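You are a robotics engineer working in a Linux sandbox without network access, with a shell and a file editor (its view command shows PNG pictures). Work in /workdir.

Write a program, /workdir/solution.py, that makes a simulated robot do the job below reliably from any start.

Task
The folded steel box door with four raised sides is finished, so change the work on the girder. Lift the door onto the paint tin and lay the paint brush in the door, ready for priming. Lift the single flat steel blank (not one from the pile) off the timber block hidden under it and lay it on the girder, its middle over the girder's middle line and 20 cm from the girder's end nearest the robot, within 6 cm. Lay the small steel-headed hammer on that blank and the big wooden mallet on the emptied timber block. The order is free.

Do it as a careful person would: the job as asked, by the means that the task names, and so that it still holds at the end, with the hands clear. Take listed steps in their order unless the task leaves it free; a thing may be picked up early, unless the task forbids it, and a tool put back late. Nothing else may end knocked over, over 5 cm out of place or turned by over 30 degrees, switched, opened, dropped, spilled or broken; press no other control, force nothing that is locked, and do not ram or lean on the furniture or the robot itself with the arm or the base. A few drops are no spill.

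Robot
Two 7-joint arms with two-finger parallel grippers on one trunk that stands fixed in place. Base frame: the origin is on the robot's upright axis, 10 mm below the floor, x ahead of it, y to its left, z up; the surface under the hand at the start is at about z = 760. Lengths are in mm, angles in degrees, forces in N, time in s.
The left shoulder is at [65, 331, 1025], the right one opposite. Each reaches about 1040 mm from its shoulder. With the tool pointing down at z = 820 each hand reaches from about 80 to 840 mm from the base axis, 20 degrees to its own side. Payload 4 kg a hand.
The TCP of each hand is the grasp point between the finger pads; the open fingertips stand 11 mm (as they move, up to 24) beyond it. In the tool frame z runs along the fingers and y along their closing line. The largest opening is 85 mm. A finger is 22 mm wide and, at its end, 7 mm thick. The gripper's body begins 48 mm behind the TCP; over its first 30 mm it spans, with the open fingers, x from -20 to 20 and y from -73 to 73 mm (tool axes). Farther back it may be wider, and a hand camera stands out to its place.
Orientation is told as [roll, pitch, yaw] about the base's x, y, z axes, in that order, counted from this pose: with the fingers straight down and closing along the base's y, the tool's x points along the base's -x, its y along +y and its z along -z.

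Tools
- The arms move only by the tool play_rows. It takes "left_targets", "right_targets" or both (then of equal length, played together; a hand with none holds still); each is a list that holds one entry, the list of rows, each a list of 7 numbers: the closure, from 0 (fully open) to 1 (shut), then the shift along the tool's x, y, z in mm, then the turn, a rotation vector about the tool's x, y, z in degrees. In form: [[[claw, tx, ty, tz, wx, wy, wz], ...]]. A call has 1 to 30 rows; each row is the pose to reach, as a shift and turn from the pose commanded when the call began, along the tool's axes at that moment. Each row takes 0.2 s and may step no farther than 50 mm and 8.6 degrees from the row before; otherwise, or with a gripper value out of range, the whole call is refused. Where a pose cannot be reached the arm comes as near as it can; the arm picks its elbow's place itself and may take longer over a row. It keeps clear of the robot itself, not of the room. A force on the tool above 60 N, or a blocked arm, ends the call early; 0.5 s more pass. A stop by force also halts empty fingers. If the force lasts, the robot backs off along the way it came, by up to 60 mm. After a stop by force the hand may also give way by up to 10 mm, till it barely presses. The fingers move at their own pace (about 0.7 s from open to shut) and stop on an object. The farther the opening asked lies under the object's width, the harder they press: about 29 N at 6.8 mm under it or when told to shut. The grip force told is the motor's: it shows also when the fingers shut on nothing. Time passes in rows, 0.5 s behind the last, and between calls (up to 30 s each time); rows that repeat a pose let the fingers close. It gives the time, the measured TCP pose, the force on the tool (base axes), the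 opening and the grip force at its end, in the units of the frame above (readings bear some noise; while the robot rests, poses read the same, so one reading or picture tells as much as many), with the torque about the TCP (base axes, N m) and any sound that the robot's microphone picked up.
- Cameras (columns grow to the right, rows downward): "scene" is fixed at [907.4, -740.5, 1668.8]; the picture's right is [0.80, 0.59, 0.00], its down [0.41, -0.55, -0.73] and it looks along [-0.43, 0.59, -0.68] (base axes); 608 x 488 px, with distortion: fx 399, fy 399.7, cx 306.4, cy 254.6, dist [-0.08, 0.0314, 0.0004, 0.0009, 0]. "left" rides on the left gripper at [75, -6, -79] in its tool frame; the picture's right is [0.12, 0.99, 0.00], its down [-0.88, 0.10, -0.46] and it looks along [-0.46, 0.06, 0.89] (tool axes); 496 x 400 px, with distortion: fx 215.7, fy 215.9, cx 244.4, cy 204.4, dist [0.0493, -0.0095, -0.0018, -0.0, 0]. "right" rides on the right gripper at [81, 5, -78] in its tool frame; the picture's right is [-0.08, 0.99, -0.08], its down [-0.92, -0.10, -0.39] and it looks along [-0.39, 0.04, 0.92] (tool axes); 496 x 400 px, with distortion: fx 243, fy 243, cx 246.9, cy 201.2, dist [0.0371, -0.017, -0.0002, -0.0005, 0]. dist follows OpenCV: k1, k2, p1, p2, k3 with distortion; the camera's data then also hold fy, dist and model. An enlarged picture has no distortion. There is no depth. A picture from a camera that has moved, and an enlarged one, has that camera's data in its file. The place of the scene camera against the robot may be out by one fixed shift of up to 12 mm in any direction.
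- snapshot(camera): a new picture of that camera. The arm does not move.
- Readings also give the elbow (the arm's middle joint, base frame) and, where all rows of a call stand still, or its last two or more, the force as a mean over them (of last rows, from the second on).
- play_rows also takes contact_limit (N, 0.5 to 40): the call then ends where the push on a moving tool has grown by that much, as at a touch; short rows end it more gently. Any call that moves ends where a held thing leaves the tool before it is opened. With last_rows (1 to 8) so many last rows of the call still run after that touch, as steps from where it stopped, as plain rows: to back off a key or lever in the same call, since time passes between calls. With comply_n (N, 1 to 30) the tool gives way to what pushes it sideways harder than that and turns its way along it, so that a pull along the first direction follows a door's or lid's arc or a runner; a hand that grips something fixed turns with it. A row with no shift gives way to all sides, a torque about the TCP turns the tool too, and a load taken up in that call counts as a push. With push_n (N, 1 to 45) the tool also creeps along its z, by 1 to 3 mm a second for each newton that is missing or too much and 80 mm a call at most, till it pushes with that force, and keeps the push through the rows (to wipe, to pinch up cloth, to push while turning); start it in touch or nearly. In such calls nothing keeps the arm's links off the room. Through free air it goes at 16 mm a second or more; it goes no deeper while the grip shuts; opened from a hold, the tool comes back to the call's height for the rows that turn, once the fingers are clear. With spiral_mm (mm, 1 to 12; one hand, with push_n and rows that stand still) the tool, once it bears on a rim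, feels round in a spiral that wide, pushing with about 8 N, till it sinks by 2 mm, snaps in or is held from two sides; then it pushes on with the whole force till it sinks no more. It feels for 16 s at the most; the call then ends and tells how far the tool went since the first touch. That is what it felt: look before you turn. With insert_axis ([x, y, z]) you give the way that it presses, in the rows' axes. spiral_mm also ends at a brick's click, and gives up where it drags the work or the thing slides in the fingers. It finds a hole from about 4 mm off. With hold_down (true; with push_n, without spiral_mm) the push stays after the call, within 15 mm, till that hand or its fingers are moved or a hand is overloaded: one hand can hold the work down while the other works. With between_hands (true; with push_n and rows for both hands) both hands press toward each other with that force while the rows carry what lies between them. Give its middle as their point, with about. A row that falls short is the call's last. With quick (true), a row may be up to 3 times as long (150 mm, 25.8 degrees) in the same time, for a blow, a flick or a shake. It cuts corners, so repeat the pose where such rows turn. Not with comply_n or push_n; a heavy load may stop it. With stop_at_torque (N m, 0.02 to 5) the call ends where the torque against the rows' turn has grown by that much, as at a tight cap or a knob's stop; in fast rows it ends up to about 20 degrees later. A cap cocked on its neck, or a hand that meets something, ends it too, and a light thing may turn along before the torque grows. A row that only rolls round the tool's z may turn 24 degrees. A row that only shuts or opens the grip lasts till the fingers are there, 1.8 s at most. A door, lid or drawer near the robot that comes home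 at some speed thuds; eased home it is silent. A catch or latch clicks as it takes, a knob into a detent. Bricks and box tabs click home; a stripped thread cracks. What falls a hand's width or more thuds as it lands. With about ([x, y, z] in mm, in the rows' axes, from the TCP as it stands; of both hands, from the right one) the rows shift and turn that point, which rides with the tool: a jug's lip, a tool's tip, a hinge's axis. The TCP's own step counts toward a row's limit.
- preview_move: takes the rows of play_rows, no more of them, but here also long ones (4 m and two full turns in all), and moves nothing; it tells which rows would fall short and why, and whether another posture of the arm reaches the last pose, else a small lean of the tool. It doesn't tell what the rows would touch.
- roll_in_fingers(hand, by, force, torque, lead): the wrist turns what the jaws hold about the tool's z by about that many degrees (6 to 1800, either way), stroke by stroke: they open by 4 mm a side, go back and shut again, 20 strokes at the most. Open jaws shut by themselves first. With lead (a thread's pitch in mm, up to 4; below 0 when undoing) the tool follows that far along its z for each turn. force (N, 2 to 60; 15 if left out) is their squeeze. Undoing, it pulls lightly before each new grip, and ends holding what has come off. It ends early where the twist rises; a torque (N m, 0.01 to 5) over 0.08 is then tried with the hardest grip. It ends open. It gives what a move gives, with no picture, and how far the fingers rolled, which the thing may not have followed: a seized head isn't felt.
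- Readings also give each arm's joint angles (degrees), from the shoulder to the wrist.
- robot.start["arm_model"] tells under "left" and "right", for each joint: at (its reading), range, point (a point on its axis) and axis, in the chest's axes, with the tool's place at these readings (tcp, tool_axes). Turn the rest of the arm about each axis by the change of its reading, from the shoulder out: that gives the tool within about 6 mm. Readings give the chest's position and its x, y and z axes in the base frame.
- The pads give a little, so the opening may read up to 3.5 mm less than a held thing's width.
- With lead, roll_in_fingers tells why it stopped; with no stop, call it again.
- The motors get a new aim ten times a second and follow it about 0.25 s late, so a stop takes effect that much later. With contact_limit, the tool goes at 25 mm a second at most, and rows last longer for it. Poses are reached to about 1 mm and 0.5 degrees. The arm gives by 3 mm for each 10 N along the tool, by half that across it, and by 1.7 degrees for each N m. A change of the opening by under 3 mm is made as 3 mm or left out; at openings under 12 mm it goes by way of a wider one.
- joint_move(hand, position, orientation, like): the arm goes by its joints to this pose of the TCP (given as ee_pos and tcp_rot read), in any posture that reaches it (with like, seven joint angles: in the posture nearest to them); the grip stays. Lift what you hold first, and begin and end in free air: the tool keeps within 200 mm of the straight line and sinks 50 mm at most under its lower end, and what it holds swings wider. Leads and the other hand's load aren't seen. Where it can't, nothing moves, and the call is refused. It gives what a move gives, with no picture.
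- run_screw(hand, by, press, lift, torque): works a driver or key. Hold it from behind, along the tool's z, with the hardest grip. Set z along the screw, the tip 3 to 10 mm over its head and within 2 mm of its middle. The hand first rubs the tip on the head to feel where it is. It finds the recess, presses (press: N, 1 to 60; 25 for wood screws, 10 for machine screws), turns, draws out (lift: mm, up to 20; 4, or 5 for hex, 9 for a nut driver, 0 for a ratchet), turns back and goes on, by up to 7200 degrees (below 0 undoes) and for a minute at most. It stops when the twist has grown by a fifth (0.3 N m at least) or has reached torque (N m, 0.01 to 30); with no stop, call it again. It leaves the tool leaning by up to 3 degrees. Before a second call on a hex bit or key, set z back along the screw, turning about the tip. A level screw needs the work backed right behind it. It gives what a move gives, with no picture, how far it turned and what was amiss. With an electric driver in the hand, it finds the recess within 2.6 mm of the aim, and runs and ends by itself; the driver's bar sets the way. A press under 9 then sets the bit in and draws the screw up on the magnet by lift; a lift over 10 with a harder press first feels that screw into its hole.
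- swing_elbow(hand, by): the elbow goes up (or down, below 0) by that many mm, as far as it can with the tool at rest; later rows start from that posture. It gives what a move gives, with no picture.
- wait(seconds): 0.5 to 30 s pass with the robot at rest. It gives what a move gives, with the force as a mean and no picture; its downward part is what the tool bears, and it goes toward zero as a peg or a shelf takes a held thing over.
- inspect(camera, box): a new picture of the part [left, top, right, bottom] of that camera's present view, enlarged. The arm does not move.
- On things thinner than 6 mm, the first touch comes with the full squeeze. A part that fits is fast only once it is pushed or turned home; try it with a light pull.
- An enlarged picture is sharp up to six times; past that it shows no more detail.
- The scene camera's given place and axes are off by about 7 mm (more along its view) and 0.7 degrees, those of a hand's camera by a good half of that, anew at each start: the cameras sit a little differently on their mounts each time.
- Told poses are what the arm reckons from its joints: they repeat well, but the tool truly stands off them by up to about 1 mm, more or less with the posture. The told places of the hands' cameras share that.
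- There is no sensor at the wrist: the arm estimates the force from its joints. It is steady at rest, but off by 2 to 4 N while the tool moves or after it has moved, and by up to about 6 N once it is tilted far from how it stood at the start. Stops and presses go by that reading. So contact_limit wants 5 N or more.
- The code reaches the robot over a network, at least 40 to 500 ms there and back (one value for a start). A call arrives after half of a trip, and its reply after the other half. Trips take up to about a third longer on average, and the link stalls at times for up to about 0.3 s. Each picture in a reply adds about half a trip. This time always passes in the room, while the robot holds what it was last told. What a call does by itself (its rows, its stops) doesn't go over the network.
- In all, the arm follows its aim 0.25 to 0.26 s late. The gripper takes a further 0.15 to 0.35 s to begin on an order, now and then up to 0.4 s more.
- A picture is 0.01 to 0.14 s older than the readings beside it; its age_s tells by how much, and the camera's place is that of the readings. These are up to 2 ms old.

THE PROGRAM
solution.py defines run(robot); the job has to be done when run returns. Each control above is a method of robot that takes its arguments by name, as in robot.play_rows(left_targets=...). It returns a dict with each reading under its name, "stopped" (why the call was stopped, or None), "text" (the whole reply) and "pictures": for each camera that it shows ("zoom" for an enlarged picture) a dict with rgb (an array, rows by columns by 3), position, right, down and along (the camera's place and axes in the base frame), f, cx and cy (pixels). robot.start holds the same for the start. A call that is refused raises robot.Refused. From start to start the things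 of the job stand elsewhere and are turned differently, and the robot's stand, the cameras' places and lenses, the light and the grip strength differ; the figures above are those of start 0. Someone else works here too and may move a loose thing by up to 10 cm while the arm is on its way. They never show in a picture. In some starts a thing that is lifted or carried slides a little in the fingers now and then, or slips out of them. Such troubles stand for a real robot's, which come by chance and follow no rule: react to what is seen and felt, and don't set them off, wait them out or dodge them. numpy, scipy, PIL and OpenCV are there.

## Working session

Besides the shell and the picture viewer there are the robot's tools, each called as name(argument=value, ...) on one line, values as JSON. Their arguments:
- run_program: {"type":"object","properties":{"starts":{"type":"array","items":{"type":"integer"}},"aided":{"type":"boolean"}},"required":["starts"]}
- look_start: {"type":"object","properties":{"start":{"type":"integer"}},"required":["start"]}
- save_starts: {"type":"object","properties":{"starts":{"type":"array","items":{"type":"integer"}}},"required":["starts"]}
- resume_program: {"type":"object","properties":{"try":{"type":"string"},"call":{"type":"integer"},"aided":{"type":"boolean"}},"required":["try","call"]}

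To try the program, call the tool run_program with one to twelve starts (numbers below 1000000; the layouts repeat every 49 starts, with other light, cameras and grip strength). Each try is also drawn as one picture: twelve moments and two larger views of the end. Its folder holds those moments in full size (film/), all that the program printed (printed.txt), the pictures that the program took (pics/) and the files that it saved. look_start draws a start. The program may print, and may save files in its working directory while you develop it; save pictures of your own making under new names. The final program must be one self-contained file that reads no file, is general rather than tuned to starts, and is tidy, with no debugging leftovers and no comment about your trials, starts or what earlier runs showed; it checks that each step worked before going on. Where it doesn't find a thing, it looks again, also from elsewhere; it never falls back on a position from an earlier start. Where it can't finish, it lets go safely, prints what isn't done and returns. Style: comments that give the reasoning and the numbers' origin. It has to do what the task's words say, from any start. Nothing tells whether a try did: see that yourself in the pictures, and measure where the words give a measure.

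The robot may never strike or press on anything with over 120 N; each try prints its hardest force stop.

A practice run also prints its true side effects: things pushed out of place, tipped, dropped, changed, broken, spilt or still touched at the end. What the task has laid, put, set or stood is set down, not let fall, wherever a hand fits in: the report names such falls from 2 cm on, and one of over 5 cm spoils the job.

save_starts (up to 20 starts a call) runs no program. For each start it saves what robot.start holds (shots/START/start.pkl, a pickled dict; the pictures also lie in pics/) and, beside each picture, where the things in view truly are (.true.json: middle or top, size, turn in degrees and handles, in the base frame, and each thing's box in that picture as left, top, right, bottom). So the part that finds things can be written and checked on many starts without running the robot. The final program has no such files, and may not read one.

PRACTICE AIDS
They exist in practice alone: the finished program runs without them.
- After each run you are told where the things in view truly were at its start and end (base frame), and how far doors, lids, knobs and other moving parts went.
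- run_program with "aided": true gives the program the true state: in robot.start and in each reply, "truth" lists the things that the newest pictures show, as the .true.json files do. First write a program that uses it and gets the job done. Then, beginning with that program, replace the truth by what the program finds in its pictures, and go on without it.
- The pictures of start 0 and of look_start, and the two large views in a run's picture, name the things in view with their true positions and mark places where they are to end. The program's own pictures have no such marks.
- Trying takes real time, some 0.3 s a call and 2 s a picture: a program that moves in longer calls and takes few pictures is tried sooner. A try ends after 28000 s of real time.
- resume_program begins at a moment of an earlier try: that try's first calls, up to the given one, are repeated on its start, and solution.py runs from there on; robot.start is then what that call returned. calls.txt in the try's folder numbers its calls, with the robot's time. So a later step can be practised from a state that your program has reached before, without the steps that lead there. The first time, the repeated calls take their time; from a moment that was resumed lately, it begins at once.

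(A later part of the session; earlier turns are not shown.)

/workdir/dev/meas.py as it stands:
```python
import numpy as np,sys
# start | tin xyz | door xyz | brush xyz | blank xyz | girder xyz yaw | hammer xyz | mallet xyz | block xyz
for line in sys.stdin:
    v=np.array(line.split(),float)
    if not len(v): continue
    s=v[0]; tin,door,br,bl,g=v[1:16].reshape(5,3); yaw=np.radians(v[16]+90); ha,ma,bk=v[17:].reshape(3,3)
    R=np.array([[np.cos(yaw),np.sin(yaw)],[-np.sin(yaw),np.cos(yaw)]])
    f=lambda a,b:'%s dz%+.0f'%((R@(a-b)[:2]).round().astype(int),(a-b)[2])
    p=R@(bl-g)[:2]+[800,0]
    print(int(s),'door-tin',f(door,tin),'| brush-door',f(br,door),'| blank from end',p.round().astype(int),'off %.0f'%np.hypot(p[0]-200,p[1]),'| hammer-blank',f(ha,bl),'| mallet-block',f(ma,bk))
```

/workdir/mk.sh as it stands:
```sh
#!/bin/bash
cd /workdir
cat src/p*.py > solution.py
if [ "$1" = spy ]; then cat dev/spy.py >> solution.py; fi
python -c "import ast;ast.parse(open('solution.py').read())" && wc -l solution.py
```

resume_program(try="036_start1012", call=95, aided=true)

```text
start 1012: the program ran to its end; ended at 249 s after 1 calls; force stops 0; side effects: finished door east flange is still touched; finished door east hem is still touched; finished door west flange is still touched; finished door west hem is still touched; picture: runs/038_start1012/film.png
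truly, at the start (base frame, mm): folded box door middle [661.0, 141.0, 937.0], turned -93.0 degrees; paint tin middle [603.0, -339.0, 838.0], turned -78.0 degrees; paint brush middle [328.0, -8.0, 767.0], turned -98.0 degrees; sheet metal blank middle [578.0, 525.0, 937.0], turned -93.0 degrees; steel girder middle [1295.0, 116.0, 848.0], turned -93.0 degrees; ball-pein hammer middle [339.0, -455.0, 771.0], turned 48.0 degrees; wooden mallet middle [340.0, 360.0, 791.0], turned 87.0 degrees; timber block middle [578.0, 525.0, 848.0], turned -93.0 degrees; lock end hem of the folded box door middle [493.0, 148.0, 977.0], turned to 172.0 degrees (shut 0.0, open 90.0); lock end flange of the folded box door middle [492.0, 148.0, 959.0], turned to 90.0 degrees (shut 0.0, open 90.0); right side hem of the seventh blank middle [569.0, 335.0, 937.0], turned to 0.0 degrees (shut 0.0, open 90.0); right side flange of the seventh blank middle [571.0, 364.0, 937.0], turned to 0.0 degrees (shut 0.0, open 90.0); left side hem of the folded box door middle [667.0, 278.0, 977.0], turned to 172.0 degrees (shut 0.0, open 90.0); right side hem of the folded box door middle [654.0, 3.0, 977.0], turned to 172.0 degrees (shut 0.0, open 90.0); left side flange of the folded box door middle [667.0, 279.0, 959.0], turned to 90.0 degrees (shut 0.0, open 90.0); right side flange of the folded box door middle [654.0, 2.0, 959.0], turned to 90.0 degrees (shut 0.0, open 90.0)
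truly, at the end (base frame, mm): folded box door middle [661.0, 140.0, 982.0], turned -93.0 degrees; paint tin middle [603.0, -339.0, 838.0], turned -78.0 degrees; paint brush middle [583.0, 153.0, 990.0], turned -129.0 degrees; sheet metal blank middle [578.0, 525.0, 937.0], turned -93.0 degrees; steel girder middle [1295.0, 116.0, 848.0], turned -93.0 degrees; ball-pein hammer middle [339.0, -455.0, 771.0], turned 48.0 degrees; wooden mallet middle [340.0, 360.0, 791.0], turned 87.0 degrees; timber block middle [578.0, 525.0, 848.0], turned -93.0 degrees; right side hem of the seventh blank middle [569.0, 335.0, 937.0], turned to 0.0 degrees (shut 0.0, open 90.0); right side flange of the folded box door middle [655.0, 1.0, 1005.0], turned to 90.0 degrees (shut 0.0, open 90.0); right side hem of the folded box door middle [655.0, 2.0, 1022.0], turned to 172.0 degrees (shut 0.0, open 90.0); left side hem of the folded box door middle [667.0, 277.0, 1022.0], turned to 172.0 degrees (shut 0.0, open 90.0); left side flange of the folded box door middle [668.0, 278.0, 1005.0], turned to 90.0 degrees (shut 0.0, open 90.0); right side flange of the seventh blank middle [571.0, 364.0, 937.0], turned to 0.0 degrees (shut 0.0, open 90.0); lock end hem of the folded box door middle [493.0, 148.0, 1022.0], turned to 172.0 degrees (shut 0.0, open 90.0); lock end flange of the folded box door middle [492.0, 148.0, 1005.0], turned to 90.0 degrees (shut 0.0, open 90.0)
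truly, parts that move: lock end hem of the folded box door turns from 0 (shut) to 90 (open) degrees: 172 at the start, 172 to 172 on the way, 172 at the end; lock end flange of the folded box door turns from 0 (shut) to 90 (open) degrees: 90 at the start, 90 to 90 on the way, 90 at the end; right side hem of the seventh blank turns from 0 (shut) to 90 (open) degrees: 0 at the start, 0 to 0 on the way, 0 at the end; right side flange of the seventh blank turns from 0 (shut) to 90 (open) degrees: 0 at the start, 0 to 0 on the way, 0 at the end; left side hem of the folded box door turns from 0 (shut) to 90 (open) degrees: 172 at the start, 172 to 172 on the way, 172 at the end; right side hem of the folded box door turns from 0 (shut) to 90 (open) degrees: 172 at the start, 172 to 172 on the way, 172 at the end; left side flange of the folded box door turns from 0 (shut) to 90 (open) degrees: 90 at the start, 90 to 90 on the way, 90 at the end; right side flange of the folded box door turns from 0 (shut) to 90 (open) degrees: 90 at the start, 90 to 90 on the way, 90 at the end
folded box door [661.0, 140.0, 982.0] -93.0 0
paint brush [583.0, 153.0, 990.0] -129.0 179
{'left_ee_pos': [560.7, 283.1, 1013.6], 'left_tcp_rot': [-0.6, 25.1, 177.3], 'left_wrist_force': [0.5, -0.8, -5.6], 'left_grip_width': 2.3, 'left_finger_force': 19.0, 'right_ee_pos': [757.0, -2.5, 1012.0], 'right_tcp_rot': [0.5, 34.9, 177.7], 'right_wrist_force': [-0.6, 1.3, -8.6], 'right_grip_width': 2.3, 'right_finger_force': 19.1}
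```

```bash
cd /workdir && ./mk.sh && cmp solution.py sol_v8.py && echo restored
```

```text
1750 solution.py
restored
```

```bash
cd /workdir && cmp solution.py sol_v8.py
```

```text
(no output)
```

run_program(starts=[2002,2003,2009,2010,2018,2021,2025,2028,2031,2032,2035,2039])

```text
start 2002: the program ran to its end; ended at 584 s after 211 calls; force stops 0; side effects: none; picture: runs/039_start2002/film.png
truly, at the start (base frame, mm): folded box door middle [604.0, -61.0, 925.0], turned -90.0 degrees; paint tin middle [629.0, -399.0, 827.0], turned 115.0 degrees; paint brush middle [276.0, -155.0, 756.0], turned -87.0 degrees; sheet metal blank middle [506.0, 318.0, 925.0], turned -90.0 degrees; steel girder middle [1239.0, -60.0, 836.0], turned -90.0 degrees; ball-pein hammer middle [293.0, -506.0, 759.0], turned -9.0 degrees; wooden mallet middle [275.0, 228.0, 779.0], turned -90.0 degrees; timber block middle [506.0, 318.0, 836.0], turned -90.0 degrees; lock end hem of the folded box door middle [436.0, -61.0, 966.0], turned to 172.0 degrees (shut 0.0, open 90.0); right side hem of the seventh blank middle [505.0, 128.0, 925.0], turned to 0.0 degrees (shut 0.0, open 90.0); lock end flange of the folded box door middle [435.0, -61.0, 948.0], turned to 90.0 degrees (shut 0.0, open 90.0); right side flange of the seventh blank middle [505.0, 157.0, 925.0], turned to 0.0 degrees (shut 0.0, open 90.0); left side hem of the folded box door middle [605.0, 76.0, 966.0], turned to 172.0 degrees (shut 0.0, open 90.0); lock end flange of the seventh blank middle [314.0, 319.0, 925.0], turned to 0.0 degrees (shut 0.0, open 90.0); left side flange of the folded box door middle [605.0, 77.0, 948.0], turned to 90.0 degrees (shut 0.0, open 90.0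); lock end hem of the seventh blank middle [285.0, 319.0, 925.0], turned to 0.0 degrees (shut 0.0, open 90.0)
truly, at the end (base frame, mm): folded box door middle [630.0, -416.0, 906.0], turned -107.0 degrees; paint brush middle [629.0, -418.0, 915.0], turned -78.0 degrees; sheet metal blank middle [617.0, -42.0, 925.0], turned -105.0 degrees; steel girder middle [1239.0, -60.0, 836.0], turned -90.0 degrees; ball-pein hammer middle [596.0, -49.0, 937.0], turned -150.0 degrees; wooden mallet middle [591.0, 312.0, 945.0], turned -172.0 degrees; timber block middle [506.0, 318.0, 836.0], turned -90.0 degrees; lock end hem of the folded box door middle [469.0, -368.0, 947.0], turned to 172.0 degrees (shut 0.0, open 90.0); lock end flange of the folded box door middle [468.0, -368.0, 929.0], turned to 90.0 degrees (shut 0.0, open 90.0); right side hem of the folded box door middle [590.0, -548.0, 947.0], turned to 172.0 degrees (shut 0.0, open 90.0); right side flange of the folded box door middle [590.0, -549.0, 929.0], turned to 89.9 degrees (shut 0.0, open 90.0); right side hem of the seventh blank middle [567.0, -226.0, 925.0], turned to -0.0 degrees (shut 0.0, open 90.0)
truly, parts that move: lock end hem of the folded box door turns from 0 (shut) to 90 (open) degrees: 172 at the start, 172 to 172 on the way, 172 at the end; right side hem of the seventh blank turns from 0 (shut) to 90 (open) degrees: 0 at the start, 0 to 0 on the way, -0 at the end; lock end flange of the folded box door turns from 0 (shut) to 90 (open) degrees: 90 at the start, 90 to 90 on the way, 90 at the end; right side flange of the seventh blank turns from 0 (shut) to 90 (open) degrees: 0 at the start, 0 to 0 on the way, -0 at the end; left side hem of the folded box door turns from 0 (shut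) to 90 (open) degrees: 172 at the start, 172 to 172 on the way, 172 at the end; lock end flange of the seventh blank turns from 0 (shut) to 90 (open) degrees: 0 at the start, 0 to 0 on the way, -0 at the end; left side flange of the folded box door turns from 0 (shut) to 90 (open) degrees: 90 at the start, 89.9 to 90 on the way, 89.9 at the end; lock end hem of the seventh blank turns from 0 (shut) to 90 (open) degrees: 0 at the start, 0 to 0 on the way, -0 at the end
All five things are seen in their places.

start 2003: the program ran to its end; ended at 721 s after 241 calls; force stops 0; side effects: none; picture: runs/039_start2003/film.png
truly, at the start (base frame, mm): folded box door middle [696.0, 30.0, 923.0], turned -92.0 degrees; paint tin middle [603.0, -403.0, 824.0], turned 168.0 degrees; paint brush middle [382.0, -51.0, 753.0], turned -27.0 degrees; sheet metal blank middle [607.0, 413.0, 923.0], turned -92.0 degrees; steel girder middle [1331.0, 15.0, 834.0], turned -92.0 degrees; ball-pein hammer middle [365.0, -328.0, 757.0], turned 3.0 degrees; wooden mallet middle [375.0, 323.0, 777.0], turned -90.0 degrees; timber block middle [607.0, 413.0, 834.0], turned -92.0 degrees; lock end hem of the folded box door middle [528.0, 35.0, 963.0], turned to 172.0 degrees (shut 0.0, open 90.0); lock end flange of the folded box door middle [527.0, 35.0, 945.0], turned to 90.0 degrees (shut 0.0, open 90.0); right side hem of the seventh blank middle [602.0, 223.0, 923.0], turned to 0.0 degrees (shut 0.0, open 90.0); right side flange of the seventh blank middle [603.0, 252.0, 923.0], turned to 0.0 degrees (shut 0.0, open 90.0); right side hem of the folded box door middle [692.0, -108.0, 963.0], turned to 172.0 degrees (shut 0.0, open 90.0); lock end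 flange of the seventh blank middle [416.0, 418.0, 923.0], turned to 0.0 degrees (shut 0.0, open 90.0); lock end hem of the seventh blank middle [387.0, 419.0, 923.0], turned to 0.0 degrees (shut 0.0, open 90.0); right side flange of the folded box door middle [692.0, -109.0, 945.0], turned to 90.0 degrees (shut 0.0, open 90.0)
truly, at the end (base frame, mm): folded box door middle [603.0, -423.0, 904.0], turned -132.0 degrees; paint brush middle [603.0, -423.0, 913.0], turned -73.0 degrees; sheet metal blank middle [737.0, 28.0, 923.0], turned -96.0 degrees; steel girder middle [1331.0, 15.0, 834.0], turned -92.0 degrees; ball-pein hammer middle [745.0, 18.0, 935.0], turned 133.0 degrees; wooden mallet middle [518.0, 409.0, 942.0], turned -10.0 degrees; timber block middle [607.0, 413.0, 834.0], turned -92.0 degrees; right side hem of the folded box door middle [511.0, -526.0, 944.0], turned to 172.1 degrees (shut 0.0, open 90.0); right side flange of the folded box door middle [511.0, -526.0, 926.0], turned to 90.0 degrees (shut 0.0, open 90.0); lock end hem of the folded box door middle [478.0, -311.0, 944.0], turned to 172.0 degrees (shut 0.0, open 90.0); lock end flange of the folded box door middle [478.0, -310.0, 926.0], turned to 90.0 degrees (shut 0.0, open 90.0); hinge end hem of the folded box door middle [728.0, -536.0, 944.0], turned to 172.0 degrees (shut 0.0, open 90.0)
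truly, parts that move: lock end hem of the folded box door turns from 0 (shut) to 90 (open) degrees: 172 at the start, 172 to 172 on the way, 172 at the end; lock end flange of the folded box door turns from 0 (shut) to 90 (open) degrees: 90 at the start, 90 to 90 on the way, 90 at the end; right side hem of the seventh blank turns from 0 (shut) to 90 (open) degrees: 0 at the start, 0 to 0 on the way, -0 at the end; right side flange of the seventh blank turns from 0 (shut) to 90 (open) degrees: 0 at the start, 0 to 0 on the way, 0 at the end; right side hem of the folded box door turns from 0 (shut) to 90 (open) degrees: 172 at the start, 172 to 172.1 on the way, 172.1 at the end; lock end flange of the seventh blank turns from 0 (shut) to 90 (open) degrees: 0 at the start, 0 to 0 on the way, -0 at the end; lock end hem of the seventh blank turns from 0 (shut) to 90 (open) degrees: 0 at the start, 0 to 0 on the way, -0 at the end; right side flange of the folded box door turns from 0 (shut) to 90 (open) degrees: 90 at the start, 90 to 90 on the way, 90 at the end
All five things are seen in their places.

start 2009: the program ran to its end; ended at 610 s after 225 calls; force stops 0; side effects: none; picture: runs/039_start2009/film.png
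truly, at the start (base frame, mm): folded box door middle [687.0, 143.0, 937.0], turned -87.0 degrees; paint tin middle [786.0, -303.0, 838.0], turned 175.0 degrees; paint brush middle [317.0, 219.0, 768.0], turned -92.0 degrees; sheet metal blank middle [567.0, 517.0, 937.0], turned -87.0 degrees; steel girder middle [1321.0, 179.0, 848.0], turned -87.0 degrees; ball-pein hammer middle [446.0, -400.0, 771.0], turned 103.0 degrees; wooden mallet middle [353.0, 553.0, 791.0], turned -104.0 degrees; timber block middle [567.0, 517.0, 848.0], turned -87.0 degrees; lock end flange of the seventh blank middle [376.0, 508.0, 937.0], turned to 0.0 degrees (shut 0.0, open 90.0); lock end hem of the seventh blank middle [347.0, 506.0, 937.0], turned to 0.0 degrees (shut 0.0, open 90.0); right side flange of the seventh blank middle [576.0, 356.0, 937.0], turned to 0.0 degrees (shut 0.0, open 90.0); right side hem of the seventh blank middle [577.0, 327.0, 937.0], turned to 0.0 degrees (shut 0.0, open 90.0); lock end hem of the folded box door middle [519.0, 134.0, 977.0], turned to 172.0 degrees (shut 0.0, open 90.0); lock end flange of the folded box door middle [518.0, 134.0, 960.0], turned to 90.0 degrees (shut 0.0, open 90.0); left side hem of the folded box door middle [680.0, 280.0, 977.0], turned to 172.0 degrees (shut 0.0, open 90.0); left side flange of the folded box door middle [680.0, 281.0, 960.0], turned to 90.0 degrees (shut 0.0, open 90.0)
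truly, at the end (base frame, mm): folded box door middle [788.0, -303.0, 918.0], turned -104.0 degrees; paint tin middle [786.0, -303.0, 838.0], turned 175.0 degrees; paint brush middle [785.0, -304.0, 927.0], turned -164.0 degrees; sheet metal blank middle [721.0, 141.0, 937.0], turned -84.0 degrees; steel girder middle [1321.0, 179.0, 848.0], turned -87.0 degrees; ball-pein hammer middle [732.0, 129.0, 949.0], turned 123.0 degrees; wooden mallet middle [479.0, 509.0, 956.0], turned -5.0 degrees; timber block middle [567.0, 517.0, 848.0], turned -87.0 degrees; lock end hem of the folded box door middle [624.0, -263.0, 958.0], turned to 172.0 degrees (shut 0.0, open 90.0); lock end flange of the folded box door middle [623.0, -263.0, 941.0], turned to 90.0 degrees (shut 0.0, open 90.0)
truly, parts that move: lock end flange of the seventh blank turns from 0 (shut) to 90 (open) degrees: 0 at the start, 0 to 0 on the way, -0 at the end; lock end hem of the seventh blank turns from 0 (shut) to 90 (open) degrees: 0 at the start, 0 to 0 on the way, -0 at the end; right side flange of the seventh blank turns from 0 (shut) to 90 (open) degrees: 0 at the start, 0 to 0 on the way, 0 at the end; right side hem of the seventh blank turns from 0 (shut) to 90 (open) degrees: 0 at the start, 0 to 0 on the way, -0 at the end; lock end hem of the folded box door turns from 0 (shut) to 90 (open) degrees: 172 at the start, 172 to 172 on the way, 172 at the end; lock end flange of the folded box door turns from 0 (shut) to 90 (open) degrees: 90 at the start, 90 to 90 on the way, 90 at the end; left side hem of the folded box door turns from 0 (shut) to 90 (open) degrees: 172 at the start, 172 to 172.1 on the way, 172.1 at the end; left side flange of the folded box door turns from 0 (shut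) to 90 (open) degrees: 90 at the start, 89.9 to 90 on the way, 89.9 at the end
All five things are seen in their places.

start 2010: the program ran to its end; ended at 630 s after 223 calls; force stops 0; side effects: none; picture: runs/039_start2010/film.png
truly, at the start (base frame, mm): folded box door middle [844.0, 14.0, 919.0], turned -90.0 degrees; paint tin middle [802.0, -572.0, 820.0], turned -40.0 degrees; paint brush middle [447.0, 41.0, 749.0], turned -125.0 degrees; sheet metal blank middle [745.0, 393.0, 919.0], turned -90.0 degrees; steel girder middle [1479.0, 16.0, 830.0], turned -90.0 degrees; ball-pein hammer middle [500.0, -452.0, 753.0], turned 125.0 degrees; wooden mallet middle [407.0, 431.0, 773.0], turned -72.0 degrees; timber block middle [745.0, 393.0, 830.0], turned -90.0 degrees; lock end hem of the seventh blank middle [524.0, 394.0, 919.0], turned to 0.0 degrees (shut 0.0, open 90.0); lock end flange of the seventh blank middle [553.0, 394.0, 919.0], turned to 0.0 degrees (shut 0.0, open 90.0); lock end hem of the folded box door middle [676.0, 14.0, 959.0], turned to 172.0 degrees (shut 0.0, open 90.0); lock end flange of the folded box door middle [675.0, 14.0, 941.0], turned to 90.0 degrees (shut 0.0, open 90.0)
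truly, at the end (base frame, mm): folded box door middle [793.0, -568.0, 900.0], turned -113.0 degrees; paint brush middle [791.0, -569.0, 909.0], turned 155.0 degrees; sheet metal blank middle [880.0, 19.0, 919.0], turned -90.0 degrees; steel girder middle [1479.0, 16.0, 830.0], turned -90.0 degrees; ball-pein hammer middle [839.0, 13.0, 931.0], turned 165.0 degrees; wooden mallet middle [656.0, 388.0, 938.0], turned -8.0 degrees; timber block middle [745.0, 393.0, 830.0], turned -90.0 degrees; lock end hem of the folded box door middle [638.0, -502.0, 940.0], turned to 172.0 degrees (shut 0.0, open 90.0); lock end flange of the folded box door middle [638.0, -501.0, 922.0], turned to 90.0 degrees (shut 0.0, open 90.0)
truly, parts that move: lock end hem of the seventh blank turns from 0 (shut) to 90 (open) degrees: 0 at the start, 0 to 0 on the way, -0 at the end; lock end flange of the seventh blank turns from 0 (shut) to 90 (open) degrees: 0 at the start, 0 to 0 on the way, -0 at the end; lock end hem of the folded box door turns from 0 (shut) to 90 (open) degrees: 172 at the start, 172 to 172 on the way, 172 at the end; lock end flange of the folded box door turns from 0 (shut) to 90 (open) degrees: 90 at the start, 90 to 90 on the way, 90 at the end; right side hem of the folded box door turns from 0 (shut) to 90 (open) degrees: 172 at the start, 172 to 172.1 on the way, 172.1 at the end; right side flange of the folded box door turns from 0 (shut) to 90 (open) degrees: 90 at the start, 90 to 90 on the way, 90 at the end; right side hem of the seventh blank turns from 0 (shut) to 90 (open) degrees: 0 at the start, 0 to 0 on the way, -0 at the end; right side flange of the seventh blank turns from 0 (shut) to 90 (open) degrees: 0 at the start, 0 to 0 on the way,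 0 at the end
While moving the brush: it slipped out of the fingers.
All five things are seen in their places.

start 2018: the program ran to its end; ended at 722 s after 248 calls; force stops 0; side effects: none; picture: runs/039_start2018/film.png
truly, at the start (base frame, mm): folded box door middle [780.0, 138.0, 932.0], turned -88.0 degrees; paint tin middle [873.0, -434.0, 834.0], turned -81.0 degrees; paint brush middle [447.0, -101.0, 763.0], turned 81.0 degrees; sheet metal blank middle [665.0, 513.0, 932.0], turned -88.0 degrees; steel girder middle [1414.0, 167.0, 843.0], turned -88.0 degrees; ball-pein hammer middle [489.0, -312.0, 766.0], turned 13.0 degrees; wooden mallet middle [408.0, 281.0, 786.0], turned -170.0 degrees; timber block middle [665.0, 513.0, 843.0], turned -88.0 degrees; lock end hem of the folded box door middle [612.0, 132.0, 972.0], turned to 172.0 degrees (shut 0.0, open 90.0); lock end flange of the folded box door middle [611.0, 131.0, 955.0], turned to 90.0 degrees (shut 0.0, open 90.0); lock end hem of the seventh blank middle [444.0, 505.0, 932.0], turned to 0.0 degrees (shut 0.0, open 90.0); lock end flange of the seventh blank middle [473.0, 506.0, 932.0], turned to 0.0 degrees (shut 0.0, open 90.0); right side hem of the seventh blank middle [672.0, 323.0, 932.0], turned to 0.0 degrees (shut 0.0, open 90.0); right side flange of the seventh blank middle [671.0, 352.0, 932.0], turned to 0.0 degrees (shut 0.0, open 90.0)
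truly, at the end (base frame, mm): folded box door middle [871.0, -432.0, 913.0], turned -111.0 degrees; paint tin middle [873.0, -434.0, 834.0], turned -81.0 degrees; paint brush middle [869.0, -431.0, 922.0], turned 114.0 degrees; sheet metal blank middle [815.0, 144.0, 932.0], turned -77.0 degrees; steel girder middle [1414.0, 167.0, 843.0], turned -88.0 degrees; ball-pein hammer middle [804.0, 134.0, 944.0], turned 152.0 degrees; wooden mallet middle [575.0, 504.0, 951.0], turned -5.0 degrees; timber block middle [665.0, 513.0, 843.0], turned -88.0 degrees
truly, parts that move: lock end hem of the folded box door turns from 0 (shut) to 90 (open) degrees: 172 at the start, 172 to 172 on the way, 172 at the end; lock end flange of the folded box door turns from 0 (shut) to 90 (open) degrees: 90 at the start, 90 to 90 on the way, 90 at the end; lock end hem of the seventh blank turns from 0 (shut) to 90 (open) degrees: 0 at the start, 0 to 0 on the way, -0 at the end; lock end flange of the seventh blank turns from 0 (shut) to 90 (open) degrees: 0 at the start, 0 to 0 on the way, -0 at the end; right side hem of the seventh blank turns from 0 (shut) to 90 (open) degrees: 0 at the start, 0 to 0 on the way, -0 at the end; right side flange of the seventh blank turns from 0 (shut) to 90 (open) degrees: 0 at the start, 0 to 0 on the way, 0 at the end; left side flange of the seventh blank turns from 0 (shut) to 90 (open) degrees: -0 at the start, -0 to -0 on the way, -0 at the end; left side hem of the seventh blank turns from 0 (shut) to 90 (open) degrees: -0 at the start, -0 to -0 on the way, -0 at the end
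All five things are seen in their places.

start 2021: the program ran to its end; ended at 671 s after 236 calls; force stops 0; side effects: none; picture: runs/039_start2021/film.png
truly, at the start (base frame, mm): folded box door middle [826.0, 28.0, 919.0], turned -88.0 degrees; paint tin middle [827.0, -560.0, 821.0], turned 85.0 degrees; paint brush middle [471.0, 30.0, 750.0], turned 163.0 degrees; sheet metal blank middle [712.0, 404.0, 919.0], turned -88.0 degrees; steel girder middle [1460.0, 54.0, 830.0], turned -88.0 degrees; ball-pein hammer middle [567.0, -434.0, 753.0], turned 170.0 degrees; wooden mallet middle [414.0, 339.0, 773.0], turned -101.0 degrees; timber block middle [712.0, 404.0, 830.0], turned -88.0 degrees; lock end hem of the seventh blank middle [492.0, 396.0, 919.0], turned to 0.0 degrees (shut 0.0, open 90.0); lock end flange of the seventh blank middle [521.0, 397.0, 919.0], turned to 0.0 degrees (shut 0.0, open 90.0); lock end hem of the folded box door middle [658.0, 22.0, 959.0], turned to 172.0 degrees (shut 0.0, open 90.0); lock end flange of the folded box door middle [657.0, 22.0, 942.0], turned to 90.0 degrees (shut 0.0, open 90.0); right side hem of the seventh blank middle [719.0, 214.0, 919.0], turned to 0.0 degrees (shut 0.0, open 90.0); right side flange of the seventh blank middle [718.0, 243.0, 919.0], turned to 0.0 degrees (shut 0.0, open 90.0)
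truly, at the end (base frame, mm): folded box door middle [823.0, -558.0, 900.0], turned -119.0 degrees; paint brush middle [819.0, -555.0, 909.0], turned 151.0 degrees; sheet metal blank middle [860.0, 33.0, 919.0], turned -88.0 degrees; steel girder middle [1460.0, 54.0, 830.0], turned -88.0 degrees; ball-pein hammer middle [784.0, 21.0, 931.0], turned -133.0 degrees; wooden mallet middle [623.0, 396.0, 938.0], turned -6.0 degrees; timber block middle [712.0, 404.0, 830.0], turned -88.0 degrees; lock end hem of the folded box door middle [677.0, -475.0, 940.0], turned to 172.0 degrees (shut 0.0, open 90.0); lock end flange of the folded box door middle [676.0, -474.0, 923.0], turned to 90.0 degrees (shut 0.0, open 90.0)
truly, parts that move: lock end hem of the seventh blank turns from 0 (shut) to 90 (open) degrees: 0 at the start, 0 to 0 on the way, -0 at the end; lock end flange of the seventh blank turns from 0 (shut) to 90 (open) degrees: 0 at the start, 0 to 0 on the way, -0 at the end; lock end hem of the folded box door turns from 0 (shut) to 90 (open) degrees: 172 at the start, 172 to 172 on the way, 172 at the end; lock end flange of the folded box door turns from 0 (shut) to 90 (open) degrees: 90 at the start, 90 to 90 on the way, 90 at the end; right side hem of the seventh blank turns from 0 (shut) to 90 (open) degrees: 0 at the start, 0 to 0 on the way, -0 at the end; right side flange of the seventh blank turns from 0 (shut) to 90 (open) degrees: 0 at the start, 0 to 0 on the way, 0 at the end; left side flange of the seventh blank turns from 0 (shut) to 90 (open) degrees: -0 at the start, -0 to -0 on the way, 0 at the end; left side hem of the seventh blank turns from 0 (shut) to 90 (open) degrees: -0 at the start, -0 to -0 on the way, -0 at the end
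All five things are seen in their places.

start 2025: the program ran to its end; ended at 685 s after 235 calls; force stops 0; side effects: none; picture: runs/039_start2025/film.png
truly, at the start (base frame, mm): folded box door middle [668.0, 34.0, 928.0], turned -84.0 degrees; paint tin middle [659.0, -343.0, 830.0], turned -24.0 degrees; paint brush middle [354.0, 6.0, 759.0], turned 1.0 degrees; sheet metal blank middle [527.0, 402.0, 928.0], turned -84.0 degrees; steel girder middle [1298.0, 107.0, 839.0], turned -84.0 degrees; ball-pein hammer middle [380.0, -312.0, 762.0], turned -11.0 degrees; wooden mallet middle [290.0, 262.0, 782.0], turned -98.0 degrees; timber block middle [527.0, 402.0, 839.0], turned -84.0 degrees; right side flange of the seventh blank middle [544.0, 241.0, 928.0], turned to 0.0 degrees (shut 0.0, open 90.0); right side hem of the seventh blank middle [548.0, 212.0, 928.0], turned to 0.0 degrees (shut 0.0, open 90.0); lock end hem of the folded box door middle [500.0, 16.0, 968.0], turned to 172.0 degrees (shut 0.0, open 90.0); lock end flange of the seventh blank middle [336.0, 381.0, 928.0], turned to 0.0 degrees (shut 0.0, open 90.0); lock end hem of the seventh blank middle [307.0, 378.0, 928.0], turned to 0.0 degrees (shut 0.0, open 90.0); lock end flange of the folded box door middle [500.0, 16.0, 951.0], turned to 90.0 degrees (shut 0.0, open 90.0); left side hem of the folded box door middle [653.0, 171.0, 968.0], turned to 172.0 degrees (shut 0.0, open 90.0); left side flange of the folded box door middle [653.0, 172.0, 951.0], turned to 90.0 degrees (shut 0.0, open 90.0)
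truly, at the end (base frame, mm): folded box door middle [660.0, -342.0, 909.0], turned -92.0 degrees; paint tin middle [659.0, -343.0, 830.0], turned -24.0 degrees; paint brush middle [661.0, -341.0, 918.0], turned 133.0 degrees; sheet metal blank middle [707.0, 48.0, 928.0], turned -111.0 degrees; steel girder middle [1298.0, 107.0, 839.0], turned -84.0 degrees; ball-pein hammer middle [693.0, 30.0, 940.0], turned 156.0 degrees; wooden mallet middle [440.0, 388.0, 948.0], turned -1.0 degrees; timber block middle [527.0, 402.0, 839.0], turned -84.0 degrees; lock end hem of the folded box door middle [492.0, -336.0, 949.0], turned to 172.0 degrees (shut 0.0, open 90.0); lock end flange of the folded box door middle [491.0, -336.0, 932.0], turned to 90.0 degrees (shut 0.0, open 90.0); right side hem of the folded box door middle [655.0, -480.0, 949.0], turned to 172.0 degrees (shut 0.0, open 90.0); right side flange of the folded box door middle [655.0, -480.0, 932.0], turned to 90.0 degrees (shut 0.0, open 90.0)
truly, parts that move: right side flange of the seventh blank turns from 0 (shut) to 90 (open) degrees: 0 at the start, 0 to 0 on the way, 0 at the end; right side hem of the seventh blank turns from 0 (shut) to 90 (open) degrees: 0 at the start, 0 to 0 on the way, -0 at the end; lock end hem of the folded box door turns from 0 (shut) to 90 (open) degrees: 172 at the start, 172 to 172 on the way, 172 at the end; lock end flange of the seventh blank turns from 0 (shut) to 90 (open) degrees: 0 at the start, 0 to 0 on the way, -0 at the end; lock end hem of the seventh blank turns from 0 (shut) to 90 (open) degrees: 0 at the start, 0 to 0 on the way, -0 at the end; lock end flange of the folded box door turns from 0 (shut) to 90 (open) degrees: 90 at the start, 90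 to 90 on the way, 90 at the end; left side hem of the folded box door turns from 0 (shut) to 90 (open) degrees: 172 at the start, 172 to 172 on the way, 172 at the end; left side flange of the folded box door turns from 0 (shut) to 90 (open) degrees: 90 at the start, 89.9 to 90 on the way, 89.9 at the end
All five things are seen in their places.

start 2028: the program ran to its end; ended at 569 s after 212 calls; force stops 0; side effects: none; picture: runs/039_start2028/film.png
truly, at the start (base frame, mm): folded box door middle [658.0, 138.0, 922.0], turned -93.0 degrees; paint tin middle [551.0, -361.0, 823.0], turned 106.0 degrees; paint brush middle [301.0, -94.0, 753.0], turned 87.0 degrees; sheet metal blank middle [577.0, 523.0, 922.0], turned -93.0 degrees; steel girder middle [1292.0, 109.0, 833.0], turned -93.0 degrees; ball-pein hammer middle [301.0, -452.0, 756.0], turned 64.0 degrees; wooden mallet middle [335.0, 371.0, 776.0], turned -82.0 degrees; timber block middle [577.0, 523.0, 833.0], turned -93.0 degrees; right side hem of the folded box door middle [651.0, 0.0, 962.0], turned to 172.0 degrees (shut 0.0, open 90.0); lock end hem of the folded box door middle [490.0, 146.0, 962.0], turned to 172.0 degrees (shut 0.0, open 90.0); right side flange of the folded box door middle [651.0, -1.0, 945.0], turned to 90.0 degrees (shut 0.0, open 90.0); lock end flange of the folded box door middle [489.0, 146.0, 944.0], turned to 90.0 degrees (shut 0.0, open 90.0); right side hem of the seventh blank middle [568.0, 332.0, 922.0], turned to 0.0 degrees (shut 0.0, open 90.0); right side flange of the seventh blank middle [569.0, 362.0, 922.0], turned to 0.0 degrees (shut 0.0, open 90.0); lock end flange of the seventh blank middle [386.0, 532.0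, 922.0], turned to 0.0 degrees (shut 0.0, open 90.0); lock end hem of the seventh blank middle [357.0, 534.0, 922.0], turned to 0.0 degrees (shut 0.0, open 90.0)
truly, at the end (base frame, mm): folded box door middle [551.0, -379.0, 903.0], turned -77.0 degrees; paint brush middle [550.0, -380.0, 912.0], turned 133.0 degrees; sheet metal blank middle [699.0, 139.0, 922.0], turned -93.0 degrees; steel girder middle [1292.0, 109.0, 833.0], turned -93.0 degrees; ball-pein hammer middle [708.0, 122.0, 934.0], turned 43.0 degrees; wooden mallet middle [490.0, 523.0, 941.0], turned -11.0 degrees; timber block middle [577.0, 523.0, 833.0], turned -93.0 degrees; lock end hem of the folded box door middle [387.0, -416.0, 943.0], turned to 172.0 degrees (shut 0.0, open 90.0); lock end flange of the folded box door middle [386.0, -416.0, 925.0], turned to 90.0 degrees (shut 0.0, open 90.0); right side hem of the folded box door middle [582.0, -513.0, 943.0], turned to 172.0 degrees (shut 0.0, open 90.0); right side flange of the folded box door middle [582.0, -514.0, 926.0], turned to 90.0 degrees (shut 0.0, open 90.0); left side hem of the folded box door middle [520.0, -245.0, 943.0], turned to 172.0 degrees (shut 0.0, open 90.0); left side flange of the folded box door middle [520.0, -244.0, 926.0], turned to 90.0 degrees (shut 0.0, open 90.0)
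truly, parts that move: right side hem of the folded box door turns from 0 (shut) to 90 (open) degrees: 172 at the start, 172 to 172 on the way, 172 at the end; lock end hem of the folded box door turns from 0 (shut) to 90 (open) degrees: 172 at the start, 172 to 172 on the way, 172 at the end; right side flange of the folded box door turns from 0 (shut) to 90 (open) degrees: 90 at the start, 90 to 90 on the way, 90 at the end; lock end flange of the folded box door turns from 0 (shut) to 90 (open) degrees: 90 at the start, 90 to 90 on the way, 90 at the end; right side hem of the seventh blank turns from 0 (shut) to 90 (open) degrees: 0 at the start, 0 to 0 on the way, -0 at the end; right side flange of the seventh blank turns from 0 (shut) to 90 (open) degrees: 0 at the start, 0 to 0 on the way, 0 at the end; lock end flange of the seventh blank turns from 0 (shut) to 90 (open) degrees: 0 at the start, 0 to 0 on the way, -0 at the end; lock end hem of the seventh blank turns from 0 (shut) to 90 (open) degrees: 0 at the start, 0 to 0 on the way, -0 at the end
All five things are seen in their places.

start 2031: the program ran to its end; ended at 765 s after 240 calls; force stops 0; side effects: none; picture: runs/039_start2031/film.png
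truly, at the start (base frame, mm): folded box door middle [735.0, 66.0, 918.0], turned -83.0 degrees; paint tin middle [911.0, -352.0, 819.0], turned -22.0 degrees; paint brush middle [541.0, -149.0, 748.0], turned 106.0 degrees; sheet metal blank middle [592.0, 431.0, 918.0], turned -83.0 degrees; steel girder middle [1365.0, 141.0, 829.0], turned -83.0 degrees; ball-pein hammer middle [475.0, -420.0, 752.0], turned -16.0 degrees; wooden mallet middle [328.0, 269.0, 772.0], turned -70.0 degrees; timber block middle [592.0, 431.0, 829.0], turned -83.0 degrees; lock end hem of the folded box door middle [568.0, 47.0, 958.0], turned to 172.0 degrees (shut 0.0, open 90.0); lock end flange of the folded box door middle [567.0, 47.0, 940.0], turned to 90.0 degrees (shut 0.0, open 90.0); right side hem of the seventh blank middle [614.0, 242.0, 918.0], turned to 0.0 degrees (shut 0.0, open 90.0); right side flange of the seventh blank middle [611.0, 271.0, 918.0], turned to 0.0 degrees (shut 0.0, open 90.0); lock end flange of the seventh blank middle [402.0, 410.0, 918.0], turned to 0.0 degrees (shut 0.0, open 90.0); lock end hem of the seventh blank middle [373.0, 406.0, 918.0], turned to 0.0 degrees (shut 0.0, open 90.0); left side hem of the folded box door middle [719.0, 203.0, 958.0], turned to 172.0 degrees (shut 0.0, open 90.0); left side flange of the folded box door middle [719.0, 203.0, 940.0], turned to 90.0 degrees (shut 0.0, open 90.0)
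truly, at the end (base frame, mm): folded box door middle [907.0, -353.0, 899.0], turned -107.0 degrees; paint tin middle [911.0, -352.0, 819.0], turned -22.0 degrees; paint brush middle [948.0, -397.0, 908.0], turned 26.0 degrees; sheet metal blank middle [762.0, 67.0, 918.0], turned -68.0 degrees; steel girder middle [1365.0, 141.0, 829.0], turned -83.0 degrees; ball-pein hammer middle [752.0, 53.0, 930.0], turned 126.0 degrees; wooden mallet middle [505.0, 414.0, 937.0], turned -1.0 degrees; timber block middle [592.0, 431.0, 829.0], turned -83.0 degrees
truly, parts that move: lock end hem of the folded box door turns from 0 (shut) to 90 (open) degrees: 172 at the start, 172 to 172 on the way, 172 at the end; lock end flange of the folded box door turns from 0 (shut) to 90 (open) degrees: 90 at the start, 90 to 90 on the way, 90 at the end; right side hem of the seventh blank turns from 0 (shut) to 90 (open) degrees: 0 at the start, 0 to 0 on the way, -0 at the end; right side flange of the seventh blank turns from 0 (shut) to 90 (open) degrees: 0 at the start, 0 to 0 on the way, 0 at the end; lock end flange of the seventh blank turns from 0 (shut) to 90 (open) degrees: 0 at the start, 0 to 0 on the way, -0 at the end; lock end hem of the seventh blank turns from 0 (shut) to 90 (open) degrees: 0 at the start, 0 to 0 on the way, -0 at the end; left side hem of the folded box door turns from 0 (shut) to 90 (open) degrees: 172 at the start, 172 to 172 on the way, 172 at the end; left side flange of the folded box door turns from 0 (shut) to 90 (open) degrees: 90 at the start, 90 to 90 on the way, 90 at the end
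All five things are seen in their places.

start 2032: the program ran to its end; ended at 720 s after 247 calls; force stops 0; side effects: none; picture: runs/039_start2032/film.png
truly, at the start (base frame, mm): folded box door middle [701.0, 116.0, 937.0], turned -86.0 degrees; paint tin middle [762.0, -428.0, 838.0], turned -53.0 degrees; paint brush middle [345.0, 38.0, 768.0], turned -56.0 degrees; sheet metal blank middle [577.0, 490.0, 937.0], turned -86.0 degrees; steel girder middle [1334.0, 160.0, 848.0], turned -86.0 degrees; ball-pein hammer middle [396.0, -311.0, 771.0], turned -69.0 degrees; wooden mallet middle [536.0, 318.0, 791.0], turned 179.0 degrees; timber block middle [577.0, 490.0, 848.0], turned -86.0 degrees; lock end hem of the folded box door middle [533.0, 106.0, 977.0], turned to 172.0 degrees (shut 0.0, open 90.0); lock end flange of the folded box door middle [532.0, 106.0, 960.0], turned to 90.0 degrees (shut 0.0, open 90.0); right side hem of the seventh blank middle [589.0, 300.0, 937.0], turned to 0.0 degrees (shut 0.0, open 90.0); right side flange of the seventh blank middle [587.0, 329.0, 937.0], turned to 0.0 degrees (shut 0.0, open 90.0); lock end flange of the seventh blank middle [386.0, 478.0, 937.0], turned to 0.0 degrees (shut 0.0, open 90.0); lock end hem of the seventh blank middle [357.0, 476.0, 937.0], turned to 0.0 degrees (shut 0.0, open 90.0); right side hem of the folded box door middle [710.0, -21.0, 977.0], turned to 172.0 degrees (shut 0.0, open 90.0); left side hem of the folded box door middle [692.0, 254.0, 977.0], turned to 172.0 degrees (shut 0.0, open 90.0)
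truly, at the end (base frame, mm): folded box door middle [766.0, -431.0, 918.0], turned -135.0 degrees; paint tin middle [762.0, -428.0, 838.0], turned -53.0 degrees; paint brush middle [812.0, -449.0, 926.0], turned -107.0 degrees; sheet metal blank middle [735.0, 112.0, 937.0], turned -78.0 degrees; steel girder middle [1334.0, 160.0, 848.0], turned -86.0 degrees; ball-pein hammer middle [746.0, 126.0, 949.0], turned -12.0 degrees; wooden mallet middle [664.0, 501.0, 957.0], turned 176.0 degrees; timber block middle [577.0, 490.0, 848.0], turned -86.0 degrees; right side hem of the folded box door middle [669.0, -529.0, 958.0], turned to 172.1 degrees (shut 0.0, open 90.0); right side flange of the folded box door middle [668.0, -529.0, 941.0], turned to 90.0 degrees (shut 0.0, open 90.0); lock end hem of the folded box door middle [648.0, -312.0, 958.0], turned to 172.0 degrees (shut 0.0, open 90.0); lock end flange of the folded box door middle [647.0, -312.0, 941.0], turned to 90.0 degrees (shut 0.0, open 90.0)
truly, parts that move: lock end hem of the folded box door turns from 0 (shut) to 90 (open) degrees: 172 at the start, 172 to 172 on the way, 172 at the end; lock end flange of the folded box door turns from 0 (shut) to 90 (open) degrees: 90 at the start, 90 to 90 on the way, 90 at the end; right side hem of the seventh blank turns from 0 (shut) to 90 (open) degrees: 0 at the start, 0 to 0 on the way, -0 at the end; right side flange of the seventh blank turns from 0 (shut) to 90 (open) degrees: 0 at the start, 0 to 0 on the way, 0 at the end; lock end flange of the seventh blank turns from 0 (shut) to 90 (open) degrees: 0 at the start, 0 to 0 on the way, -0 at the end; lock end hem of the seventh blank turns from 0 (shut) to 90 (open) degrees: 0 at the start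, 0 to 0 on the way, -0 at the end; right side hem of the folded box door turns from 0 (shut) to 90 (open) degrees: 172 at the start, 172 to 172.1 on the way, 172.1 at the end; left side hem of the folded box door turns from 0 (shut) to 90 (open) degrees: 172 at the start, 172 to 172.1 on the way, 172.1 at the end
While moving the brush: it slipped out of the fingers.
While moving the brush: it slipped out of the fingers.
While moving the brush: it slipped out of the fingers.
All five things are seen in their places.

start 2035: the program ran to its end; ended at 595 s after 212 calls; force stops 0; side effects: none; picture: runs/039_start2035/film.png
truly, at the start (base frame, mm): folded box door middle [782.0, -65.0, 933.0], turned -92.0 degrees; paint tin middle [668.0, -551.0, 835.0], turned -69.0 degrees; paint brush middle [359.0, -399.0, 764.0], turned 113.0 degrees; sheet metal blank middle [699.0, 318.0, 933.0], turned -92.0 degrees; steel girder middle [1417.0, -89.0, 844.0], turned -92.0 degrees; ball-pein hammer middle [523.0, -347.0, 767.0], turned -74.0 degrees; wooden mallet middle [418.0, 32.0, 788.0], turned 57.0 degrees; timber block middle [699.0, 318.0, 844.0], turned -92.0 degrees; lock end hem of the folded box door middle [614.0, -58.0, 974.0], turned to 172.0 degrees (shut 0.0, open 90.0); lock end flange of the folded box door middle [614.0, -58.0, 956.0], turned to 90.0 degrees (shut 0.0, open 90.0); lock end hem of the seventh blank middle [478.0, 327.0, 933.0], turned to 0.0 degrees (shut 0.0, open 90.0); lock end flange of the seventh blank middle [507.0, 326.0, 933.0], turned to 0.0 degrees (shut 0.0, open 90.0); right side hem of the folded box door middle [777.0, -203.0, 974.0], turned to 172.0 degrees (shut 0.0, open 90.0);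 right side flange of the folded box door middle [777.0, -204.0, 956.0], turned to 90.0 degrees (shut 0.0, open 90.0); right side hem of the seventh blank middle [691.0, 128.0, 933.0], turned to 0.0 degrees (shut 0.0, open 90.0); right side flange of the seventh blank middle [692.0, 157.0, 933.0], turned to 0.0 degrees (shut 0.0, open 90.0)
truly, at the end (base frame, mm): folded box door middle [669.0, -550.0, 914.0], turned -125.0 degrees; paint tin middle [668.0, -551.0, 835.0], turned -69.0 degrees; paint brush middle [637.0, -527.0, 923.0], turned -5.0 degrees; sheet metal blank middle [817.0, -70.0, 933.0], turned -95.0 degrees; steel girder middle [1417.0, -89.0, 844.0], turned -92.0 degrees; ball-pein hammer middle [797.0, -62.0, 946.0], turned -3.0 degrees; wooden mallet middle [611.0, 327.0, 953.0], turned 6.0 degrees; timber block middle [699.0, 318.0, 844.0], turned -92.0 degrees; lock end hem of the folded box door middle [532.0, -454.0, 955.0], turned to 172.0 degrees (shut 0.0, open 90.0); lock end flange of the folded box door middle [531.0, -453.0, 937.0], turned to 90.0 degrees (shut 0.0, open 90.0); right side hem of the folded box door middle [590.0, -663.0, 955.0], turned to 172.1 degrees (shut 0.0, open 90.0); right side flange of the folded box door middle [590.0, -664.0, 937.0], turned to 90.0 degrees (shut 0.0, open 90.0)
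truly, parts that move: lock end hem of the folded box door turns from 0 (shut) to 90 (open) degrees: 172 at the start, 172 to 172 on the way, 172 at the end; lock end flange of the folded box door turns from 0 (shut) to 90 (open) degrees: 90 at the start, 90 to 90 on the way, 90 at the end; lock end hem of the seventh blank turns from 0 (shut) to 90 (open) degrees: 0 at the start, 0 to 0 on the way, -0 at the end; lock end flange of the seventh blank turns from 0 (shut) to 90 (open) degrees: 0 at the start, 0 to 0 on the way, -0 at the end; right side hem of the folded box door turns from 0 (shut) to 90 (open) degrees: 172 at the start, 172 to 172.1 on the way, 172.1 at the end; right side flange of the folded box door turns from 0 (shut) to 90 (open) degrees: 90 at the start, 90 to 90 on the way, 90 at the end; right side hem of the seventh blank turns from 0 (shut) to 90 (open) degrees: 0 at the start, 0 to 0 on the way, 0 at the end; right side flange of the seventh blank turns from 0 (shut) to 90 (open) degrees: 0 at the start, 0 to 0 on the way, 0 at the end
All five things are seen in their places.

start 2039: the program ran to its end; ended at 765 s after 240 calls; force stops 0; side effects: none; picture: runs/039_start2039/film.png
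truly, at the start (base frame, mm): folded box door middle [688.0, 161.0, 937.0], turned -96.0 degrees; paint tin middle [650.0, -210.0, 838.0], turned -116.0 degrees; paint brush middle [371.0, 78.0, 767.0], turned 78.0 degrees; sheet metal blank middle [627.0, 549.0, 937.0], turned -96.0 degrees; steel girder middle [1320.0, 100.0, 848.0], turned -96.0 degrees; ball-pein hammer middle [439.0, -259.0, 771.0], turned 85.0 degrees; wooden mallet middle [377.0, 429.0, 791.0], turned -94.0 degrees; timber block middle [627.0, 549.0, 848.0], turned -96.0 degrees; lock end hem of the seventh blank middle [407.0, 572.0, 937.0], turned to 0.0 degrees (shut 0.0, open 90.0); lock end hem of the folded box door middle [521.0, 178.0, 977.0], turned to 172.0 degrees (shut 0.0, open 90.0); lock end flange of the seventh blank middle [436.0, 569.0, 937.0], turned to 0.0 degrees (shut 0.0, open 90.0); lock end flange of the folded box door middle [520.0, 178.0, 959.0], turned to 90.0 degrees (shut 0.0, open 90.0); right side hem of the seventh blank middle [608.0, 360.0, 937.0], turned to 0.0 degrees (shut 0.0, open 90.0); right side flange of the seventh blank middle [611.0, 389.0, 937.0], turned to 0.0 degrees (shut 0.0, open 90.0); right side hem of the folded box door middle [674.0, 24.0, 977.0], turned to 172.0 degrees (shut 0.0, open 90.0); right side flange of the folded box door middle [674.0, 23.0, 959.0], turned to 90.0 degrees (shut 0.0, open 90.0)
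truly, at the end (base frame, mm): folded box door middle [648.0, -229.0, 918.0], turned -72.0 degrees; paint brush middle [646.0, -231.0, 927.0], turned 154.0 degrees; sheet metal blank middle [738.0, 170.0, 937.0], turned -98.0 degrees; steel girder middle [1320.0, 100.0, 848.0], turned -96.0 degrees; ball-pein hammer middle [712.0, 157.0, 949.0], turned 159.0 degrees; wooden mallet middle [547.0, 551.0, 957.0], turned -14.0 degrees; timber block middle [627.0, 549.0, 848.0], turned -96.0 degrees; lock end hem of the folded box door middle [488.0, -281.0, 958.0], turned to 172.0 degrees (shut 0.0, open 90.0); lock end flange of the folded box door middle [487.0, -282.0, 940.0], turned to 90.0 degrees (shut 0.0, open 90.0); lock end hem of the seventh blank middle [520.0, 200.0, 937.0], turned to -0.0 degrees (shut 0.0, open 90.0); right side hem of the folded box door middle [691.0, -360.0, 958.0], turned to 172.0 degrees (shut 0.0, open 90.0); lock end flange of the seventh blank middle [549.0, 196.0, 937.0], turned to -0.0 degrees (shut 0.0, open 90.0)
truly, parts that move: lock end hem of the seventh blank turns from 0 (shut) to 90 (open) degrees: 0 at the start, 0 to 0 on the way, -0 at the end; lock end hem of the folded box door turns from 0 (shut) to 90 (open) degrees: 172 at the start, 172 to 172 on the way, 172 at the end; lock end flange of the seventh blank turns from 0 (shut) to 90 (open) degrees: 0 at the start, 0 to 0 on the way, -0 at the end; lock end flange of the folded box door turns from 0 (shut) to 90 (open) degrees: 90 at the start, 90 to 90 on the way, 90 at the end; right side hem of the seventh blank turns from 0 (shut) to 90 (open) degrees: 0 at the start, 0 to 0 on the way, -0 at the end; right side flange of the seventh blank turns from 0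 (shut) to 90 (open) degrees: 0 at the start, 0 to 0 on the way, -0 at the end; right side hem of the folded box door turns from 0 (shut) to 90 (open) degrees: 172 at the start, 172 to 172 on the way, 172 at the end; right side flange of the folded box door turns from 0 (shut) to 90 (open) degrees: 90 at the start, 89.9 to 90 on the way, 89.9 at the end
All five things are seen in their places.
```

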